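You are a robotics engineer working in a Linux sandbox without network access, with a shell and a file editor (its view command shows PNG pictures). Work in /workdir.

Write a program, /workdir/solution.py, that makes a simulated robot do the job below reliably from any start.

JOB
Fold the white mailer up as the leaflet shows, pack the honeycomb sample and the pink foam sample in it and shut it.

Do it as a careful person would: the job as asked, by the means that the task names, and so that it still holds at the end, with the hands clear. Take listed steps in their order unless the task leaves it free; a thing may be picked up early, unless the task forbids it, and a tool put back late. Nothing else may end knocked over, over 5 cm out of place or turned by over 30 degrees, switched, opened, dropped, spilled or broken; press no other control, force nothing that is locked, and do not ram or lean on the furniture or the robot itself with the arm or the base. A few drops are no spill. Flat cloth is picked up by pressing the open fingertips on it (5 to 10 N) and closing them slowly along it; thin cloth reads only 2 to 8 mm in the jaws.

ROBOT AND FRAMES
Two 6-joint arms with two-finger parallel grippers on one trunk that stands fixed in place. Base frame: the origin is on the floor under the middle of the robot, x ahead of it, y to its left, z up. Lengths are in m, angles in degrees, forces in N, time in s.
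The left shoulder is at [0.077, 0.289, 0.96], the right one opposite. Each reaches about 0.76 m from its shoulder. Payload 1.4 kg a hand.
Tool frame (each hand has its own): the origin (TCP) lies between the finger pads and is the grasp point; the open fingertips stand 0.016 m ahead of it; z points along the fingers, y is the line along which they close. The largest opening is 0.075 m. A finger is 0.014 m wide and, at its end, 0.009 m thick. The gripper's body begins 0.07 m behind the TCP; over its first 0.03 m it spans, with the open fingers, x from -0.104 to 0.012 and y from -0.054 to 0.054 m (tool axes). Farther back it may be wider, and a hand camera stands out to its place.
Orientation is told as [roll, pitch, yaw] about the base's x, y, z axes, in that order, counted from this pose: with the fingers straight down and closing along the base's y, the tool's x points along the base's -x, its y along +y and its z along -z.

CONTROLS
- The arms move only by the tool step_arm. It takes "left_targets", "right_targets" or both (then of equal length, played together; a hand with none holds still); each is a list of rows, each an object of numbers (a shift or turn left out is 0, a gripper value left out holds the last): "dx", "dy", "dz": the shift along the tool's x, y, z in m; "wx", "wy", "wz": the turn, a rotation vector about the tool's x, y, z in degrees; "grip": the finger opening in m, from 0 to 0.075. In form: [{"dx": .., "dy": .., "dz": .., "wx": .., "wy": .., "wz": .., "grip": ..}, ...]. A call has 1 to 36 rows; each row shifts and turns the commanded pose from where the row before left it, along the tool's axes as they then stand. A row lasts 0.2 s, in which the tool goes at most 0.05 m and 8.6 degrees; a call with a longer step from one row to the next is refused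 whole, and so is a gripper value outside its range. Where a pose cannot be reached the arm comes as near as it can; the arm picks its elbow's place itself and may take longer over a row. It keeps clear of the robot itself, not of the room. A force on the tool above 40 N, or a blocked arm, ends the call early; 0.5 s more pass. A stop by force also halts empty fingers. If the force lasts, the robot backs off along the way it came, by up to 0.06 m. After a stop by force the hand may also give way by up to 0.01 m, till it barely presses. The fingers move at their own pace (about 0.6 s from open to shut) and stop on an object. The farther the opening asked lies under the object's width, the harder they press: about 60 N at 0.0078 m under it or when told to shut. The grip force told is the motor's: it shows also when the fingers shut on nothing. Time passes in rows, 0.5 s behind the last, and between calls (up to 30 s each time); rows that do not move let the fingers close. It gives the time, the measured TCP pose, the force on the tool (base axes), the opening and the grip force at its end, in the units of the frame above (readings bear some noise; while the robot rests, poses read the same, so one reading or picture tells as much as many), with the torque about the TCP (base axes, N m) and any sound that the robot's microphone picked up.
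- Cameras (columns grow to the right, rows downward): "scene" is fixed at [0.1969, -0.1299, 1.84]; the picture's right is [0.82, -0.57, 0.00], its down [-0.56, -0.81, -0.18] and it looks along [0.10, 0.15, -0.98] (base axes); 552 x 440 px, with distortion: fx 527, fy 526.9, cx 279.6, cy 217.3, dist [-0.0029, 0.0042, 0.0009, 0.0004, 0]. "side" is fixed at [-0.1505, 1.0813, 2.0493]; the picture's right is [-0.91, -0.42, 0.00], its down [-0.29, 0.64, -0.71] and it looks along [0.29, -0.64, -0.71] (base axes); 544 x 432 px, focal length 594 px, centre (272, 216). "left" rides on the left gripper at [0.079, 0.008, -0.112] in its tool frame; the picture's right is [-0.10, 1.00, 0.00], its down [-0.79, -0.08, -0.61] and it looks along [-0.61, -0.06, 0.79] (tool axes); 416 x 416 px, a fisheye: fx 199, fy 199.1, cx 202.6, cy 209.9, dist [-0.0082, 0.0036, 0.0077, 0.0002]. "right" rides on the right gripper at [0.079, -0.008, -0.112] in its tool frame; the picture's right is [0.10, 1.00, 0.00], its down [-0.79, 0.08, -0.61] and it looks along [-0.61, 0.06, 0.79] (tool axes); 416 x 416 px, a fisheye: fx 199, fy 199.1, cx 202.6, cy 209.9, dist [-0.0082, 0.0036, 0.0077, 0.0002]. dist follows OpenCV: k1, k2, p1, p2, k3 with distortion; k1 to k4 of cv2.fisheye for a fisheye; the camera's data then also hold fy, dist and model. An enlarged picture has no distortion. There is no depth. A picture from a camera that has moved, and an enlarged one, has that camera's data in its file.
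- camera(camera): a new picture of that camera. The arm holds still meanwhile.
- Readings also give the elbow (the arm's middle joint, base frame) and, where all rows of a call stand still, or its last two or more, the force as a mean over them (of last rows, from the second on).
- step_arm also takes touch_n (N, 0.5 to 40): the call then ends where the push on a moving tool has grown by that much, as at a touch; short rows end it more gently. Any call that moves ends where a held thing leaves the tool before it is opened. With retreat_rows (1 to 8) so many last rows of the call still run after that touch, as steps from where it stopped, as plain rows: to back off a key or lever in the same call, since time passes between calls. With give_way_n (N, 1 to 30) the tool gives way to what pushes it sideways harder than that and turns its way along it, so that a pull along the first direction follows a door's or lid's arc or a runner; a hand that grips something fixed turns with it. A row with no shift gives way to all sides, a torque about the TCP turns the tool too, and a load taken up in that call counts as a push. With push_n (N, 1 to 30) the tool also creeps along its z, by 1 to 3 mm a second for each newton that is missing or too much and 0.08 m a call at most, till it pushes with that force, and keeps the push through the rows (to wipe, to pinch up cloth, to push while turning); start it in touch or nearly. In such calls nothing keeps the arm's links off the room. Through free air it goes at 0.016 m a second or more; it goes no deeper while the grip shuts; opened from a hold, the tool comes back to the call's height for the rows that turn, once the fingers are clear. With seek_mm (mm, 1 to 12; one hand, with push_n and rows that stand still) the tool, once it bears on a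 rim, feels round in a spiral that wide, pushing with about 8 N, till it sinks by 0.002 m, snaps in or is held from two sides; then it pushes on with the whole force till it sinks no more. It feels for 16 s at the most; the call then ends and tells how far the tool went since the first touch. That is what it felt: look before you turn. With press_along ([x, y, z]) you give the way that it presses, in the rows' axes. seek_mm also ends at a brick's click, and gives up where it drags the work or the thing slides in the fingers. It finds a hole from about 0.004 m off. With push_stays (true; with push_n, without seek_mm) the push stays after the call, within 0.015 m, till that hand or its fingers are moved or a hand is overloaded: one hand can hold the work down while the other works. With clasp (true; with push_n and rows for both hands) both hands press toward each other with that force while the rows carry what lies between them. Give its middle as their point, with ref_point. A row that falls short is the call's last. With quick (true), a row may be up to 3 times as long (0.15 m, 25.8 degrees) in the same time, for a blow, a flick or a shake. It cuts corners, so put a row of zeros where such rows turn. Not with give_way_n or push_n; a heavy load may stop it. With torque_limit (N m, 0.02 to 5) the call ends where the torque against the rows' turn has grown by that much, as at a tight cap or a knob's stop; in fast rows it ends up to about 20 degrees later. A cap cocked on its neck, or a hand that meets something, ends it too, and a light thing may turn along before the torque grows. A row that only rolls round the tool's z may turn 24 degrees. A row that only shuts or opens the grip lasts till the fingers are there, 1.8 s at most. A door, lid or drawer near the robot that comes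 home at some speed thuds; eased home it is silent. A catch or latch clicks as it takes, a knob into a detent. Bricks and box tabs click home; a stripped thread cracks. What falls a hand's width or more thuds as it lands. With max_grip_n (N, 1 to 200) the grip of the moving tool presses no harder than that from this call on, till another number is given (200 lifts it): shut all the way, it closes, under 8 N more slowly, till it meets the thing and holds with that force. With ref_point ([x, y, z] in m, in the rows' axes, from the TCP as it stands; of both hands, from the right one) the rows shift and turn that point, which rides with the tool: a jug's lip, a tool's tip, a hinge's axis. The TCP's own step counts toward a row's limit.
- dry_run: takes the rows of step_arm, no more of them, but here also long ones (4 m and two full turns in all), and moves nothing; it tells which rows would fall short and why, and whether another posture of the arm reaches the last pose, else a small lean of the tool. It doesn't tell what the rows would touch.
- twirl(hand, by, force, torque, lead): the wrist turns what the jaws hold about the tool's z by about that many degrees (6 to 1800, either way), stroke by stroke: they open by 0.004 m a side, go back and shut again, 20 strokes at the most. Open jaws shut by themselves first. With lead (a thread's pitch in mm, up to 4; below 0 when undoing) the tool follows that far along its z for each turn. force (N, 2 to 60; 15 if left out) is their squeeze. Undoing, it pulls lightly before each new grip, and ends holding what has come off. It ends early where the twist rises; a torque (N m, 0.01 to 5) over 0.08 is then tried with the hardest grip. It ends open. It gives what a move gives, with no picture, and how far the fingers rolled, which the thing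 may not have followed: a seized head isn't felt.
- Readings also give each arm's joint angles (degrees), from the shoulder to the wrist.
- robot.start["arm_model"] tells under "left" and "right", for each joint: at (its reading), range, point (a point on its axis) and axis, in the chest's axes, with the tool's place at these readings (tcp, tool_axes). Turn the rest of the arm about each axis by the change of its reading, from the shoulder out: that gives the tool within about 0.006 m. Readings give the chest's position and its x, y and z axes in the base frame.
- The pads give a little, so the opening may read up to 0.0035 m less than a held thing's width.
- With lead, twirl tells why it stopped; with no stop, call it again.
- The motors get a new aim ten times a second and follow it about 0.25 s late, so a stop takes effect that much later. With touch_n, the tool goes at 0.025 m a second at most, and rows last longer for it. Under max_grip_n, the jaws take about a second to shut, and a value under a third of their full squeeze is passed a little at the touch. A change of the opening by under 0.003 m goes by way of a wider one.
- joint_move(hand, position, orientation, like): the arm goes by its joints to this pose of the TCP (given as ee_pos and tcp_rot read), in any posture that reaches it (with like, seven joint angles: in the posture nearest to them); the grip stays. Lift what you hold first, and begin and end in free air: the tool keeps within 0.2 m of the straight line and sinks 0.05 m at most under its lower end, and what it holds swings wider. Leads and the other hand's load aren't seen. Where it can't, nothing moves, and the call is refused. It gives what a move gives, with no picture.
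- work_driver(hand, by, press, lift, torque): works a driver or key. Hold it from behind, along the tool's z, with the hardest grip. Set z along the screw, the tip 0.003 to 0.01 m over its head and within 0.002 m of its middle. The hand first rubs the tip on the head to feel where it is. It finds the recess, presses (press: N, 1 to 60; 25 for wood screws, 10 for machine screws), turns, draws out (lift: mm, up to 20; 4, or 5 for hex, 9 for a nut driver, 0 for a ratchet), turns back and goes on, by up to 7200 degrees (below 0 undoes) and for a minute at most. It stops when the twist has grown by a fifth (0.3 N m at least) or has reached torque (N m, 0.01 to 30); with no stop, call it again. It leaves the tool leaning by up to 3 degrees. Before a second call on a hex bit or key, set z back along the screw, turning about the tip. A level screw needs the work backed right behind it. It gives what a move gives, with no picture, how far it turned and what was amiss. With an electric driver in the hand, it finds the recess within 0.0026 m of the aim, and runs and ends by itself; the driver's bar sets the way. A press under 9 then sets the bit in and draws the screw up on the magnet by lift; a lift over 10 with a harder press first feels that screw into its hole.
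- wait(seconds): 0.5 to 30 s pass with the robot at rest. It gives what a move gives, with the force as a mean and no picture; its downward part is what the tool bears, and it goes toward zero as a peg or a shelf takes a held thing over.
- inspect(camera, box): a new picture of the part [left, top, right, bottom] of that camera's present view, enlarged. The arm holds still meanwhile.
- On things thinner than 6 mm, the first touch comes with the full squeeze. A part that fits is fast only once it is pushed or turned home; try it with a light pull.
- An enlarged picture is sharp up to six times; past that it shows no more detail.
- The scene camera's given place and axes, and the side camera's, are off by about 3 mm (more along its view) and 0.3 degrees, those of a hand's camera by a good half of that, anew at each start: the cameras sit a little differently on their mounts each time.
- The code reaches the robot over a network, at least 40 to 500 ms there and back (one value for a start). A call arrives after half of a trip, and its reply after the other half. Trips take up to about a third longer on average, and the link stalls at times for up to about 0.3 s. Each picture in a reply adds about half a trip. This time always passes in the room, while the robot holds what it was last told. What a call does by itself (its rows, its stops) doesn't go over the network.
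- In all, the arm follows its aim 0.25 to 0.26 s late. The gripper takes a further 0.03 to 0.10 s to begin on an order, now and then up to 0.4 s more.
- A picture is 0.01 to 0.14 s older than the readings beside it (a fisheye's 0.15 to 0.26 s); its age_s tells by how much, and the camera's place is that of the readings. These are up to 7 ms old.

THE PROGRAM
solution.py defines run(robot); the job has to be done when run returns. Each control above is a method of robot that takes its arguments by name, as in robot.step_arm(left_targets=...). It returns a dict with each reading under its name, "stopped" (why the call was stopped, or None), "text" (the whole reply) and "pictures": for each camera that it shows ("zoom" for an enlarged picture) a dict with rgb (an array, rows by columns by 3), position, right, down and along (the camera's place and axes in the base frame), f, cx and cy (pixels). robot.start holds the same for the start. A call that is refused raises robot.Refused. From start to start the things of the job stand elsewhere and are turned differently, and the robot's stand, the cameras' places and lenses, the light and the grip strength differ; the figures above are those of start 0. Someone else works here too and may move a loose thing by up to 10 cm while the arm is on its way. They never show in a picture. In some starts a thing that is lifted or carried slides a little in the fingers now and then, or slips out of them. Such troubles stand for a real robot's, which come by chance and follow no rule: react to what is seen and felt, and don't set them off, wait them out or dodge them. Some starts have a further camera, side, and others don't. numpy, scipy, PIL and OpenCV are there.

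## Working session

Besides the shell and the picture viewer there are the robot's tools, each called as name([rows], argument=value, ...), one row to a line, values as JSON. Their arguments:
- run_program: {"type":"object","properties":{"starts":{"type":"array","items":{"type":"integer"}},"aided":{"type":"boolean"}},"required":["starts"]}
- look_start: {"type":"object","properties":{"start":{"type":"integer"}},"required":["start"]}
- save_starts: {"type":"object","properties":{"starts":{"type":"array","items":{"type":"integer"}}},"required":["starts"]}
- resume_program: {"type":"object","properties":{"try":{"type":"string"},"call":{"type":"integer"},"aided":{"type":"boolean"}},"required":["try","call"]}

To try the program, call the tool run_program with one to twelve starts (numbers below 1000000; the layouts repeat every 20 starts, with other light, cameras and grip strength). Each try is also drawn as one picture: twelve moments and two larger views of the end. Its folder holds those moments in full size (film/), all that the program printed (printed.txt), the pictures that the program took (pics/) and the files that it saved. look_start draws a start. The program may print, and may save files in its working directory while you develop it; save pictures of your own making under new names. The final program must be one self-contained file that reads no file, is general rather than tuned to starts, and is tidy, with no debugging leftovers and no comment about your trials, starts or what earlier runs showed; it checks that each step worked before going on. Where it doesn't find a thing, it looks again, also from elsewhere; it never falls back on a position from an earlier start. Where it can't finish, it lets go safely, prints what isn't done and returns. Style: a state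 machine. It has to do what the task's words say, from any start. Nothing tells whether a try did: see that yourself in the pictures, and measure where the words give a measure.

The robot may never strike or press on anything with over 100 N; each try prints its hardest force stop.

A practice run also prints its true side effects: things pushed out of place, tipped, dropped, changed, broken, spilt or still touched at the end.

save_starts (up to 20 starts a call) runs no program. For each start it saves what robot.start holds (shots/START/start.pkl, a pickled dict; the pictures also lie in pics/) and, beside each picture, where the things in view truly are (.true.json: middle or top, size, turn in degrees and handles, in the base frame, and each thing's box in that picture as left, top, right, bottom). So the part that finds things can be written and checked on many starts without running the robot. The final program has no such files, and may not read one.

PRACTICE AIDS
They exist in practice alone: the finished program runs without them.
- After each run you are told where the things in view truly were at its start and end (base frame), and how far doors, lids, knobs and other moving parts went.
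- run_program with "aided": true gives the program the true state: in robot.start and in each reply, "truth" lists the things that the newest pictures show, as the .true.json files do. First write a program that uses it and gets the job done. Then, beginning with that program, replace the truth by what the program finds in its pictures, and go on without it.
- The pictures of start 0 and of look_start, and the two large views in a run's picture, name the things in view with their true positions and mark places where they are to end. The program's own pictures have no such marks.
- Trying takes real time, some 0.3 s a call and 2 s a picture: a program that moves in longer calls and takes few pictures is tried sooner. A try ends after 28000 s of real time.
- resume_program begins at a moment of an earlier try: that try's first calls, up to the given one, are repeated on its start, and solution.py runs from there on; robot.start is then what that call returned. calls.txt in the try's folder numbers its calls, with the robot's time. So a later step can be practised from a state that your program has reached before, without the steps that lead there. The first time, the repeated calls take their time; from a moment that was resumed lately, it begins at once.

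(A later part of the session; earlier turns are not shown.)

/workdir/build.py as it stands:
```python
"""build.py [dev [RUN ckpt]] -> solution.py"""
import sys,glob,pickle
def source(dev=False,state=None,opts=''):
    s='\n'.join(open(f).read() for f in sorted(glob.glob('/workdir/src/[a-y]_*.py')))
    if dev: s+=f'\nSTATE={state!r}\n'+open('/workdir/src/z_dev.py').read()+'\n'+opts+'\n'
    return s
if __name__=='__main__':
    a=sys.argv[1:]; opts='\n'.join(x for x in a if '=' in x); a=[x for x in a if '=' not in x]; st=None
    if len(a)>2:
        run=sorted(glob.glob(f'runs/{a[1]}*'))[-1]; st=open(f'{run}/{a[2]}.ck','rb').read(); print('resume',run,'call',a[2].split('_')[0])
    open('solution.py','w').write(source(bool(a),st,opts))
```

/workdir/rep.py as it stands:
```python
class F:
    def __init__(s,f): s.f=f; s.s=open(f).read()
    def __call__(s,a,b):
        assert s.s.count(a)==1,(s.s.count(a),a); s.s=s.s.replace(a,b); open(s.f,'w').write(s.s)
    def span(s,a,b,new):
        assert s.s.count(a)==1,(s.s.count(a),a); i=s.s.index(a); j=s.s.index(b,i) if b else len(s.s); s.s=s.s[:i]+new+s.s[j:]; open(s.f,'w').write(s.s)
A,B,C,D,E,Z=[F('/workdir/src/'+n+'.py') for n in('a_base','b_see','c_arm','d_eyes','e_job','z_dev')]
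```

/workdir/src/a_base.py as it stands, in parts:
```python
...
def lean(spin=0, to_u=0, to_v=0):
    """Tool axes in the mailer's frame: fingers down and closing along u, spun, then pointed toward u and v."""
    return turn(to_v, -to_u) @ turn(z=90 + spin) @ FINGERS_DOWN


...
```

```bash
cd /workdir; python - <<'EOF'
from rep import *
E("lean(0, -50, -3), 0)","lean(0, -52, -7), 0)")
EOF
SKIP=1 python dry2.py 7 | cut -c1-200 | sed -n '/shut_lid/,$p'; python build.py dev "SNAP=('carry',)"
```

```text
shut_lid
  shut_lid 1413 /3  r.body/lid=6@2 r.body/right_wing=6@2  
  shut_lid 1415 /5  r.body/lid=6@0 r.body/right_wing=6@0  
  shut_lid 1428 /11  r.body/lid=4@0 r.body/right_wing=4@0  
```

run_program(starts=[2,5,7,10,14,19], aided=true)

```text
start 2: the program ran to its end; ended at 733 s after 311 calls; force stops 1, the hardest at 45 N; side effects: mailer lid is still touched; mailer right dust is still touched; mailer left inner is still touched; picture: runs/063_start2/film.png
truly, at the start (base frame, m): white mailer middle [0.472, 0.02, 0.741], turned -71.0 degrees; honeycomb sample middle [0.426, -0.273, 0.749], turned -38.0 degrees; white mailer inside top [0.475, 0.022, 0.743], turned -71.0 degrees; pink foam sample middle [0.578, -0.295, 0.748], turned -157.0 degrees; white mailer left inner wall middle [0.408, 0.202, 0.741], turned to -0.0 degrees (shut 90.0, open 0.0); white mailer left wall top middle [0.418, 0.172, 0.741], turned to -0.0 degrees (shut 90.0, open 0.0); white mailer left outer wall middle [0.429, 0.141, 0.741], turned to -0.0 degrees (shut 90.0, open 0.0); white mailer left back ear middle [0.508, 0.158, 0.741], turned to 0.0 degrees (shut 90.0, open 0.0); white mailer left front ear middle [0.358, 0.105, 0.741], turned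 to -0.0 degrees (shut 90.0, open 0.0); white mailer left lid wing middle [0.587, 0.176, 0.741], turned to 0.0 degrees (shut 90.0, open 0.0)
truly, at the end (base frame, m): white mailer middle [0.368, 0.189, 0.741], turned -84.0 degrees; honeycomb sample middle [0.426, -0.273, 0.749], turned -38.0 degrees; white mailer inside top [0.372, 0.189, 0.743], turned -84.0 degrees; pink foam sample middle [0.578, -0.295, 0.748], turned -157.0 degrees; white mailer left inner wall middle [0.358, 0.283, 0.801], turned to 77.1 degrees (shut 90.0, open 0.0); white mailer right lid wing middle [0.433, 0.087, 0.851], turned to -0.3 degrees (shut 90.0, open 0.0); white mailer left wall top middle [0.355, 0.312, 0.798], turned to 39.7 degrees (shut 90.0, open 0.0); white mailer left front ear middle [0.325, 0.278, 0.772], turned to 96.3 degrees (shut 90.0, open 0.0); white mailer left outer wall middle [0.356, 0.3, 0.768], turned to 63.5 degrees (shut 90.0, open 0.0); white mailer left back ear middle [0.388, 0.288, 0.77], turned to 86.2 degrees (shut 90.0, open 0.0); white mailer left lid wing middle [0.41, 0.302, 0.851], turned to -0.4 degrees (shut 90.0, open 0.0); white mailer lid middle [0.421, 0.195, 0.85], turned to 2.3 degrees (shut 90.0, open 0.0); white mailer right back ear middle [0.408, 0.095, 0.77], turned to 83.7 degrees (shut 90.0, open 0.0); white mailer front wall middle [0.313, 0.183, 0.771], turned to 82.7 degrees (shut 90.0, open 0.0); white mailer tuck flap middle [0.421, 0.195, 0.926], turned to 1.1 degrees (shut 90.0, open 0.0); white mailer back wall middle [0.42, 0.194, 0.771], turned to 87.7 degrees (shut 90.0, open 0.0)
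truly, parts that move: white mailer left inner wall turns from 90 (shut) to 0 (open) degrees: -0 at the start, -0 to 120.6 on the way, 77.1 at the end; white mailer left wall top turns from 90 (shut) to 0 (open) degrees: -0 at the start, -0.2 to 61.9 on the way, 39.7 at the end; white mailer left outer wall turns from 90 (shut) to 0 (open) degrees: -0 at the start, -0 to 90.4 on the way, 63.5 at the end; white mailer left back ear turns from 90 (shut) to 0 (open) degrees: 0 at the start, -1.2 to 143.6 on the way, 86.2 at the end; white mailer left front ear turns from 90 (shut) to 0 (open) degrees: -0 at the start, -3.5 to 136.1 on the way, 96.3 at the end; white mailer left lid wing turns from 90 (shut) to 0 (open) degrees: 0 at the start, -0.6 to 11.8 on the way, -0.4 at the end; white mailer right front ear turns from 90 (shut) to 0 (open) degrees: -0 at the start, -3.5 to 149.2 on the way, 88.8 at the end; white mailer front wall turns from 90 (shut) to 0 (open) degrees: 0 at the start, 0 to 137.3 on the way, 82.7 at the end
311 fold_side left stopped in row 7 (left hand): the force on the tool passed its limit at 45 N (the readings are from after the stop); the commanded pose is now the measured one
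END fold_side left {}

start 5: the program ran to its end; ended at 1236 s after 657 calls; force stops 0; side effects: none; picture: runs/063_start5/film.png
truly, at the start (base frame, m): white mailer middle [0.246, 0.066, 0.741], turned -101.0 degrees; honeycomb sample middle [0.328, -0.19, 0.749], turned 29.0 degrees; white mailer inside top [0.25, 0.065, 0.743], turned -101.0 degrees; pink foam sample middle [0.491, -0.204, 0.748], turned 88.0 degrees; white mailer left back ear middle [0.346, 0.167, 0.741], turned to 0.0 degrees (shut 90.0, open 0.0); white mailer back wall middle [0.326, 0.051, 0.741], turned to -0.0 degrees (shut 90.0, open 0.0); white mailer left outer wall middle [0.269, 0.192, 0.741], turned to -0.0 degrees (shut 90.0, open 0.0); white mailer left wall top middle [0.275, 0.224, 0.741], turned to -0.0 degrees (shut 90.0, open 0.0); white mailer left lid wing middle [0.424, 0.143, 0.741], turned to 0.0 degrees (shut 90.0, open 0.0); white mailer lid middle [0.404, 0.036, 0.741], turned to -0.0 degrees (shut 90.0, open 0.0); white mailer left inner wall middle [0.281, 0.255, 0.741], turned to -0.0 degrees (shut 90.0, open 0.0); white mailer left front ear middle [0.189, 0.196, 0.741], turned to -0.0 degrees (shut 90.0, open 0.0); white mailer front wall middle [0.166, 0.081, 0.741], turned to 0.0 degrees (shut 90.0, open 0.0); white mailer right back ear middle [0.303, -0.064, 0.741], turned to 0.0 degrees (shut 90.0, open 0.0); white mailer tuck flap middle [0.478, 0.022, 0.741], turned to -0.0 degrees (shut 90.0, open 0.0); white mailer right lid wing middle [0.384, -0.07, 0.741], turned to 0.0 degrees (shut 90.0, open 0.0)
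truly, at the end (base frame, m): white mailer middle [0.422, 0.122, 0.741], turned -87.0 degrees; honeycomb sample middle [0.433, 0.131, 0.752], turned 94.0 degrees; white mailer inside top [0.426, 0.122, 0.743], turned -87.0 degrees; pink foam sample middle [0.427, 0.129, 0.769], turned 93.0 degrees; white mailer right wall top middle [0.428, 0.027, 0.801], turned to 80.5 degrees (shut 90.0, open 0.0); white mailer left wall top middle [0.417, 0.217, 0.801], turned to 81.6 degrees (shut 90.0, open 0.0); white mailer right outer wall middle [0.428, 0.023, 0.771], turned to 89.6 degrees (shut 90.0, open 0.0); white mailer left outer wall middle [0.417, 0.22, 0.771], turned to 89.6 degrees (shut 90.0, open 0.0); white mailer right front ear middle [0.399, 0.025, 0.77], turned to 89.4 degrees (shut 90.0, open 0.0); white mailer right inner wall middle [0.428, 0.03, 0.773], turned to 98.7 degrees (shut 90.0, open 0.0); white mailer left inner wall middle [0.417, 0.213, 0.773], turned to 97.6 degrees (shut 90.0, open 0.0); white mailer right lid wing middle [0.428, 0.037, 0.779], turned to 95.7 degrees (shut 90.0, open 0.0); white mailer left front ear middle [0.388, 0.215, 0.77], turned to 89.4 degrees (shut 90.0, open 0.0); white mailer left lid wing middle [0.418, 0.207, 0.779], turned to 94.4 degrees (shut 90.0, open 0.0); white mailer left back ear middle [0.445, 0.218, 0.769], turned to 89.5 degrees (shut 90.0, open 0.0); white mailer lid middle [0.423, 0.122, 0.801], turned to 88.7 degrees (shut 90.0, open 0.0)
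truly, parts that move: white mailer left back ear turns from 90 (shut) to 0 (open) degrees: 0 at the start, -1.3 to 143 on the way, 89.5 at the end; white mailer back wall turns from 90 (shut) to 0 (open) degrees: -0 at the start, -0 to 138.4 on the way, 91.1 at the end; white mailer left outer wall turns from 90 (shut) to 0 (open) degrees: -0 at the start, -0.1 to 90.3 on the way, 89.6 at the end; white mailer left wall top turns from 90 (shut) to 0 (open) degrees: -0 at the start, -0 to 95 on the way, 81.6 at the end; white mailer left lid wing turns from 90 (shut) to 0 (open) degrees: 0 at the start, -0.6 to 159.6 on the way, 94.4 at the end; white mailer lid turns from 90 (shut) to 0 (open) degrees: -0 at the start, -3.5 to 91.6 on the way, 88.7 at the end; white mailer left inner wall turns from 90 (shut) to 0 (open) degrees: -0 at the start, -0 to 109.4 on the way, 97.6 at the end; white mailer left front ear turns from 90 (shut) to 0 (open) degrees: -0 at the start, -6.1 to 147 on the way, 89.4 at the end
END None {}

start 7: the program ran to its end; ended at 1279 s after 680 calls; force stops 0; side effects: none; picture: runs/063_start7/film.png
truly, at the start (base frame, m): white mailer middle [0.259, 0.119, 0.741], turned -90.0 degrees; honeycomb sample middle [0.289, -0.193, 0.749], turned -43.0 degrees; white mailer inside top [0.263, 0.119, 0.743], turned -90.0 degrees; pink foam sample middle [0.453, -0.149, 0.748], turned 153.0 degrees; white mailer back wall middle [0.34, 0.119, 0.741], turned to -0.0 degrees (shut 90.0, open 0.0); white mailer left back ear middle [0.338, 0.237, 0.741], turned to 0.0 degrees (shut 90.0, open 0.0); white mailer left lid wing middle [0.42, 0.228, 0.741], turned to 0.0 degrees (shut 90.0, open 0.0); white mailer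 lid middle [0.419, 0.119, 0.741], turned to -0.0 degrees (shut 90.0, open 0.0); white mailer left outer wall middle [0.259, 0.247, 0.741], turned to -0.0 degrees (shut 90.0, open 0.0); white mailer right inner wall middle [0.259, -0.074, 0.741], turned to -0.0 degrees (shut 90.0, open 0.0); white mailer left wall top middle [0.259, 0.28, 0.741], turned to -0.0 degrees (shut 90.0, open 0.0); white mailer tuck flap middle [0.495, 0.119, 0.741], turned to -0.0 degrees (shut 90.0, open 0.0); white mailer right wall top middle [0.259, -0.042, 0.741], turned to -0.0 degrees (shut 90.0, open 0.0); white mailer left inner wall middle [0.259, 0.312, 0.741], turned to -0.0 degrees (shut 90.0, open 0.0); white mailer right back ear middle [0.339, 0.002, 0.741], turned to 0.0 degrees (shut 90.0, open 0.0); white mailer right lid wing middle [0.42, 0.011, 0.741], turned to 0.0 degrees (shut 90.0, open 0.0)
truly, at the end (base frame, m): white mailer middle [0.407, 0.119, 0.741], turned -90.0 degrees; honeycomb sample middle [0.414, 0.119, 0.752], turned -89.0 degrees; white mailer inside top [0.411, 0.119, 0.743], turned -90.0 degrees; pink foam sample middle [0.41, 0.127, 0.769], turned -89.0 degrees; white mailer right wall top middle [0.407, 0.024, 0.801], turned to 80.2 degrees (shut 90.0, open 0.0); white mailer left wall top middle [0.406, 0.214, 0.801], turned to 79.6 degrees (shut 90.0, open 0.0); white mailer right outer wall middle [0.407, 0.021, 0.771], turned to 89.6 degrees (shut 90.0, open 0.0); white mailer left outer wall middle [0.406, 0.218, 0.771], turned to 89.6 degrees (shut 90.0, open 0.0); white mailer right lid wing middle [0.409, 0.034, 0.784], turned to 95.1 degrees (shut 90.0, open 0.0); white mailer right inner wall middle [0.407, 0.028, 0.773], turned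 to 99.0 degrees (shut 90.0, open 0.0); white mailer left lid wing middle [0.408, 0.204, 0.784], turned to 94.8 degrees (shut 90.0, open 0.0); white mailer right front ear middle [0.378, 0.024, 0.77], turned to 89.4 degrees (shut 90.0, open 0.0); white mailer left inner wall middle [0.406, 0.211, 0.773], turned to 99.6 degrees (shut 90.0, open 0.0); white mailer right back ear middle [0.438, 0.024, 0.77], turned to 89.4 degrees (shut 90.0, open 0.0); white mailer left front ear middle [0.377, 0.214, 0.77], turned to 89.4 degrees (shut 90.0, open 0.0); white mailer left back ear middle [0.436, 0.215, 0.77], turned to 89.4 degrees (shut 90.0, open 0.0)
truly, parts that move: white mailer back wall turns from 90 (shut) to 0 (open) degrees: -0 at the start, -0 to 138.4 on the way, 87.6 at the end; white mailer left back ear turns from 90 (shut) to 0 (open) degrees: 0 at the start, -1.2 to 142.7 on the way, 89.4 at the end; white mailer left lid wing turns from 90 (shut) to 0 (open) degrees: 0 at the start, -0.9 to 158.7 on the way, 94.8 at the end; white mailer lid turns from 90 (shut) to 0 (open) degrees: -0 at the start, -2.1 to 95 on the way, 87.3 at the end; white mailer left outer wall turns from 90 (shut) to 0 (open) degrees: -0 at the start, -0 to 90.3 on the way, 89.6 at the end; white mailer right inner wall turns from 90 (shut) to 0 (open) degrees: -0 at the start, -0 to 111.1 on the way, 99 at the end; white mailer left wall top turns from 90 (shut) to 0 (open) degrees: -0 at the start, -0 to 93.2 on the way, 79.6 at the end; white mailer tuck flap turns from 90 (shut) to 0 (open) degrees: -0 at the start, -0 to 137.9 on the way, 91.4 at the end
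END None {'place_blank': 3}

start 10: the program ran to its end; ended at 1405 s after 682 calls; force stops 0; side effects: none; picture: runs/063_start10/film.png
truly, at the start (base frame, m): white mailer middle [0.341, 0.286, 0.741], turned -58.0 degrees; honeycomb sample middle [0.454, -0.172, 0.749], turned 14.0 degrees; white mailer inside top [0.344, 0.288, 0.743], turned -58.0 degrees; pink foam sample middle [0.319, -0.073, 0.748], turned -7.0 degrees; white mailer back wall middle [0.41, 0.329, 0.741], turned to -0.0 degrees (shut 90.0, open 0.0); white mailer front wall middle [0.273, 0.243, 0.741], turned to 0.0 degrees (shut 90.0, open 0.0); white mailer right outer wall middle [0.409, 0.177, 0.741], turned to -0.0 degrees (shut 90.0, open 0.0); white mailer right back ear middle [0.471, 0.229, 0.741], turned to 0.0 degrees (shut 90.0, open 0.0); white mailer right front ear middle [0.336, 0.144, 0.741], turned to -0.0 degrees (shut 90.0, open 0.0); white mailer left outer wall middle [0.273, 0.394, 0.741], turned to -0.0 degrees (shut 90.0, open 0.0); white mailer left back ear middle [0.346, 0.428, 0.741], turned to 0.0 degrees (shut 90.0, open 0.0); white mailer left front ear middle [0.211, 0.343, 0.741], turned to -0.0 degrees (shut 90.0, open 0.0); white mailer right wall top middle [0.427, 0.15, 0.741], turned to -0.0 degrees (shut 90.0, open 0.0); white mailer lid middle [0.477, 0.371, 0.741], turned to -0.0 degrees (shut 90.0, open 0.0); white mailer left wall top middle [0.255, 0.422, 0.741], turned to -0.0 degrees (shut 90.0, open 0.0); white mailer right inner wall middle [0.444, 0.123, 0.741], turned to -0.0 degrees (shut 90.0, open 0.0)
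truly, at the end (base frame, m): white mailer middle [0.407, 0.13, 0.741], turned -86.0 degrees; honeycomb sample middle [0.406, 0.135, 0.752], turned 95.0 degrees; white mailer inside top [0.411, 0.13, 0.743], turned -86.0 degrees; pink foam sample middle [0.406, 0.136, 0.769], turned 95.0 degrees; white mailer left wall top middle [0.4, 0.225, 0.801], turned to 81.2 degrees (shut 90.0, open 0.0); white mailer right wall top middle [0.413, 0.035, 0.801], turned to 83.3 degrees (shut 90.0, open 0.0); white mailer left outer wall middle [0.4, 0.228, 0.771], turned to 89.6 degrees (shut 90.0, open 0.0); white mailer right outer wall middle [0.413, 0.032, 0.771], turned to 89.6 degrees (shut 90.0, open 0.0); white mailer left front ear middle [0.371, 0.223, 0.77], turned to 89.4 degrees (shut 90.0, open 0.0); white mailer left inner wall middle [0.4, 0.221, 0.773], turned to 98.0 degrees (shut 90.0, open 0.0); white mailer right front ear middle [0.384, 0.033, 0.77], turned to 89.4 degrees (shut 90.0, open 0.0); white mailer right inner wall middle [0.413, 0.039, 0.773], turned to 96.0 degrees (shut 90.0, open 0.0); white mailer left lid wing middle [0.402, 0.215, 0.778], turned to 95.6 degrees (shut 90.0, open 0.0); white mailer left back ear middle [0.429, 0.227, 0.769], turned to 89.5 degrees (shut 90.0, open 0.0); white mailer right lid wing middle [0.414, 0.045, 0.778], turned to 94.7 degrees (shut 90.0, open 0.0); white mailer right back ear middle [0.442, 0.037, 0.769], turned to 89.5 degrees (shut 90.0, open 0.0)
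truly, parts that move: white mailer back wall turns from 90 (shut) to 0 (open) degrees: -0 at the start, -0 to 137.8 on the way, 90.7 at the end; white mailer front wall turns from 90 (shut) to 0 (open) degrees: 0 at the start, 0 to 139.7 on the way, 89.2 at the end; white mailer right outer wall turns from 90 (shut) to 0 (open) degrees: -0 at the start, -0.1 to 90.1 on the way, 89.6 at the end; white mailer right back ear turns from 90 (shut) to 0 (open) degrees: 0 at the start, -4.7 to 141.6 on the way, 89.5 at the end; white mailer right front ear turns from 90 (shut) to 0 (open) degrees: -0 at the start, -6.9 to 147.1 on the way, 89.4 at the end; white mailer left outer wall turns from 90 (shut) to 0 (open) degrees: -0 at the start, -0 to 90.4 on the way, 89.6 at the end; white mailer left back ear turns from 90 (shut) to 0 (open) degrees: 0 at the start, -1.2 to 144 on the way, 89.5 at the end; white mailer left front ear turns from 90 (shut) to 0 (open) degrees: -0 at the start, -6.9 to 144 on the way, 89.4 at the end
END None {}

start 14: the program ran to its end; ended at 1283 s after 666 calls; force stops 0; side effects: none; picture: runs/063_start14/film.png
truly, at the start (base frame, m): white mailer middle [0.425, 0.027, 0.741], turned -117.0 degrees; honeycomb sample middle [0.448, -0.252, 0.749], turned 76.0 degrees; white mailer inside top [0.428, 0.025, 0.743], turned -117.0 degrees; pink foam sample middle [0.561, -0.263, 0.748], turned 45.0 degrees; white mailer front wall middle [0.353, 0.064, 0.741], turned to 0.0 degrees (shut 90.0, open 0.0); white mailer right front ear middle [0.301, -0.042, 0.741], turned to -0.0 degrees (shut 90.0, open 0.0); white mailer left front ear middle [0.407, 0.168, 0.741], turned to -0.0 degrees (shut 90.0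, open 0.0); white mailer right outer wall middle [0.367, -0.087, 0.741], turned to -0.0 degrees (shut 90.0, open 0.0); white mailer left outer wall middle [0.483, 0.141, 0.741], turned to -0.0 degrees (shut 90.0, open 0.0); white mailer right wall top middle [0.352, -0.116, 0.741], turned to -0.0 degrees (shut 90.0, open 0.0); white mailer left wall top middle [0.498, 0.17, 0.741], turned to -0.0 degrees (shut 90.0, open 0.0); white mailer right inner wall middle [0.338, -0.145, 0.741], turned to -0.0 degrees (shut 90.0, open 0.0); white mailer back wall middle [0.497, -0.01, 0.741], turned to -0.0 degrees (shut 90.0, open 0.0); white mailer left inner wall middle [0.512, 0.199, 0.741], turned to -0.0 degrees (shut 90.0, open 0.0); white mailer right back ear middle [0.443, -0.114, 0.741], turned to 0.0 degrees (shut 90.0, open 0.0); white mailer left back ear middle [0.549, 0.096, 0.741], turned to 0.0 degrees (shut 90.0, open 0.0)
truly, at the end (base frame, m): white mailer middle [0.412, 0.128, 0.741], turned -85.0 degrees; honeycomb sample middle [0.414, 0.135, 0.752], turned 94.0 degrees; white mailer inside top [0.416, 0.128, 0.743], turned -85.0 degrees; pink foam sample middle [0.415, 0.136, 0.769], turned 93.0 degrees; white mailer left wall top middle [0.405, 0.223, 0.801], turned to 80.4 degrees (shut 90.0, open 0.0); white mailer right wall top middle [0.42, 0.033, 0.801], turned to 81.1 degrees (shut 90.0, open 0.0); white mailer left outer wall middle [0.405, 0.226, 0.771], turned to 89.6 degrees (shut 90.0, open 0.0); white mailer right outer wall middle [0.42, 0.03, 0.771], turned to 89.6 degrees (shut 90.0, open 0.0); white mailer left inner wall middle [0.405, 0.219, 0.773], turned to 98.8 degrees (shut 90.0, open 0.0); white mailer left front ear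 middle [0.376, 0.221, 0.77], turned to 89.4 degrees (shut 90.0, open 0.0); white mailer left lid wing middle [0.407, 0.213, 0.777], turned to 96.3 degrees (shut 90.0, open 0.0); white mailer right front ear middle [0.39, 0.031, 0.77], turned to 89.4 degrees (shut 90.0, open 0.0); white mailer left back ear middle [0.433, 0.225, 0.769], turned to 89.5 degrees (shut 90.0, open 0.0); white mailer right inner wall middle [0.42, 0.037, 0.773], turned to 98.1 degrees (shut 90.0, open 0.0); white mailer right lid wing middle [0.42, 0.044, 0.777], turned to 96.5 degrees (shut 90.0, open 0.0); white mailer right back ear middle [0.448, 0.035, 0.769], turned to 89.5 degrees (shut 90.0, open 0.0)
truly, parts that move: white mailer front wall turns from 90 (shut) to 0 (open) degrees: 0 at the start, 0 to 139.3 on the way, 89.1 at the end; white mailer right front ear turns from 90 (shut) to 0 (open) degrees: -0 at the start, -6.7 to 146.2 on the way, 89.4 at the end; white mailer left front ear turns from 90 (shut) to 0 (open) degrees: -0 at the start, -6.7 to 146.5 on the way, 89.4 at the end; white mailer right outer wall turns from 90 (shut) to 0 (open) degrees: -0 at the start, -0.1 to 90.1 on the way, 89.6 at the end; white mailer left outer wall turns from 90 (shut) to 0 (open) degrees: -0 at the start, -0 to 90.2 on the way, 89.6 at the end; white mailer right wall top turns from 90 (shut) to 0 (open) degrees: -0 at the start, -0 to 94.4 on the way, 81.1 at the end; white mailer left wall top turns from 90 (shut) to 0 (open) degrees: -0 at the start, -0 to 94.9 on the way, 80.4 at the end; white mailer right inner wall turns from 90 (shut) to 0 (open) degrees: -0 at the start, -0 to 109.4 on the way, 98.1 at the end
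END None {'place_blank': 3}

start 19: the program ran to its end; ended at 1092 s after 598 calls; force stops 1, the hardest at 40 N; side effects: none; picture: runs/063_start19/film.png
truly, at the start (base frame, m): white mailer middle [0.319, 0.122, 0.741], turned -91.0 degrees; honeycomb sample middle [0.42, -0.144, 0.749], turned 72.0 degrees; white mailer inside top [0.323, 0.122, 0.743], turned -91.0 degrees; pink foam sample middle [0.605, -0.082, 0.748], turned 38.0 degrees; white mailer front wall middle [0.238, 0.123, 0.741], turned to -0.0 degrees (shut 90.0, open 0.0); white mailer back wall middle [0.4, 0.121, 0.741], turned to -0.0 degrees (shut 90.0, open 0.0); white mailer left outer wall middle [0.32, 0.25, 0.741], turned to -0.0 degrees (shut 90.0, open 0.0); white mailer left front ear middle [0.241, 0.24, 0.741], turned to -0.0 degrees (shut 90.0, open 0.0); white mailer right outer wall middle [0.318, -0.006, 0.741], turned to -0.0 degrees (shut 90.0, open 0.0); white mailer left back ear middle [0.4, 0.238, 0.741], turned to 0.0 degrees (shut 90.0, open 0.0); white mailer right front ear middle [0.238, 0.005, 0.741], turned to -0.0 degrees (shut 90.0, open 0.0); white mailer left wall top middle [0.321, 0.283, 0.741], turned to -0.0 degrees (shut 90.0, open 0.0); white mailer right back ear middle [0.397, 0.004, 0.741], turned to 0.0 degrees (shut 90.0, open 0.0); white mailer right wall top middle [0.317, -0.039, 0.741], turned to -0.0 degrees (shut 90.0, open 0.0); white mailer lid middle [0.48, 0.12, 0.741], turned to -0.0 degrees (shut 90.0, open 0.0); white mailer left inner wall middle [0.321, 0.315, 0.741], turned to -0.0 degrees (shut 90.0, open 0.0)
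truly, at the end (base frame, m): white mailer middle [0.403, 0.147, 0.741], turned -82.0 degrees; honeycomb sample middle [0.41, 0.154, 0.752], turned 100.0 degrees; white mailer inside top [0.407, 0.148, 0.743], turned -82.0 degrees; pink foam sample middle [0.408, 0.152, 0.769], turned 98.0 degrees; white mailer right back ear middle [0.448, 0.058, 0.772], turned to 89.6 degrees (shut 90.0, open 0.0); white mailer right inner wall middle [0.415, 0.057, 0.773], turned to 99.3 degrees (shut 90.0, open 0.0); white mailer right outer wall middle [0.416, 0.05, 0.771], turned to 89.6 degrees (shut 90.0, open 0.0); white mailer right wall top middle [0.416, 0.053, 0.801], turned to 79.9 degrees (shut 90.0, open 0.0); white mailer back wall middle [0.458, 0.155, 0.771], turned to 82.2 degrees (shut 90.0, open 0.0); white mailer right lid wing middle [0.46, 0.07, 0.853], turned to 95.7 degrees (shut 90.0, open 0.0); white mailer lid middle [0.469, 0.157, 0.849], turned to -0.9 degrees (shut 90.0, open 0.0); white mailer front wall middle [0.352, 0.141, 0.771], turned to 90.8 degrees (shut 90.0, open 0.0); white mailer left wall top middle [0.39, 0.242, 0.801], turned to 78.5 degrees (shut 90.0, open 0.0); white mailer left lid wing middle [0.437, 0.238, 0.853], turned to 95.2 degrees (shut 90.0, open 0.0); white mailer left outer wall middle [0.389, 0.245, 0.771], turned to 89.6 degrees (shut 90.0, open 0.0); white mailer left inner wall middle [0.39, 0.238, 0.773], turned to 100.7 degrees (shut 90.0, open 0.0)
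truly, parts that move: white mailer front wall turns from 90 (shut) to 0 (open) degrees: -0 at the start, -0 to 138.4 on the way, 90.8 at the end; white mailer back wall turns from 90 (shut) to 0 (open) degrees: -0 at the start, -0 to 138.2 on the way, 82.2 at the end; white mailer left outer wall turns from 90 (shut) to 0 (open) degrees: -0 at the start, -0 to 90.2 on the way, 89.6 at the end; white mailer left front ear turns from 90 (shut) to 0 (open) degrees: -0 at the start, -5.2 to 143 on the way, 89.5 at the end; white mailer right outer wall turns from 90 (shut) to 0 (open) degrees: -0 at the start, -0.1 to 90.2 on the way, 89.6 at the end; white mailer left back ear turns from 90 (shut) to 0 (open) degrees: 0 at the start, -1.2 to 142.2 on the way, 89.4 at the end; white mailer right front ear turns from 90 (shut) to 0 (open) degrees: -0 at the start, -5.2 to 148.2 on the way, 89.4 at the end; white mailer left wall top turns from 90 (shut) to 0 (open) degrees: -0 at the start, -0 to 89.3 on the way, 78.5 at the end
598 shut_lid stopped in row 5 (right hand): the force on the tool passed its limit at 40 N (the readings are from after the stop); the commanded pose is now the measured one
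END shut_lid {}
```

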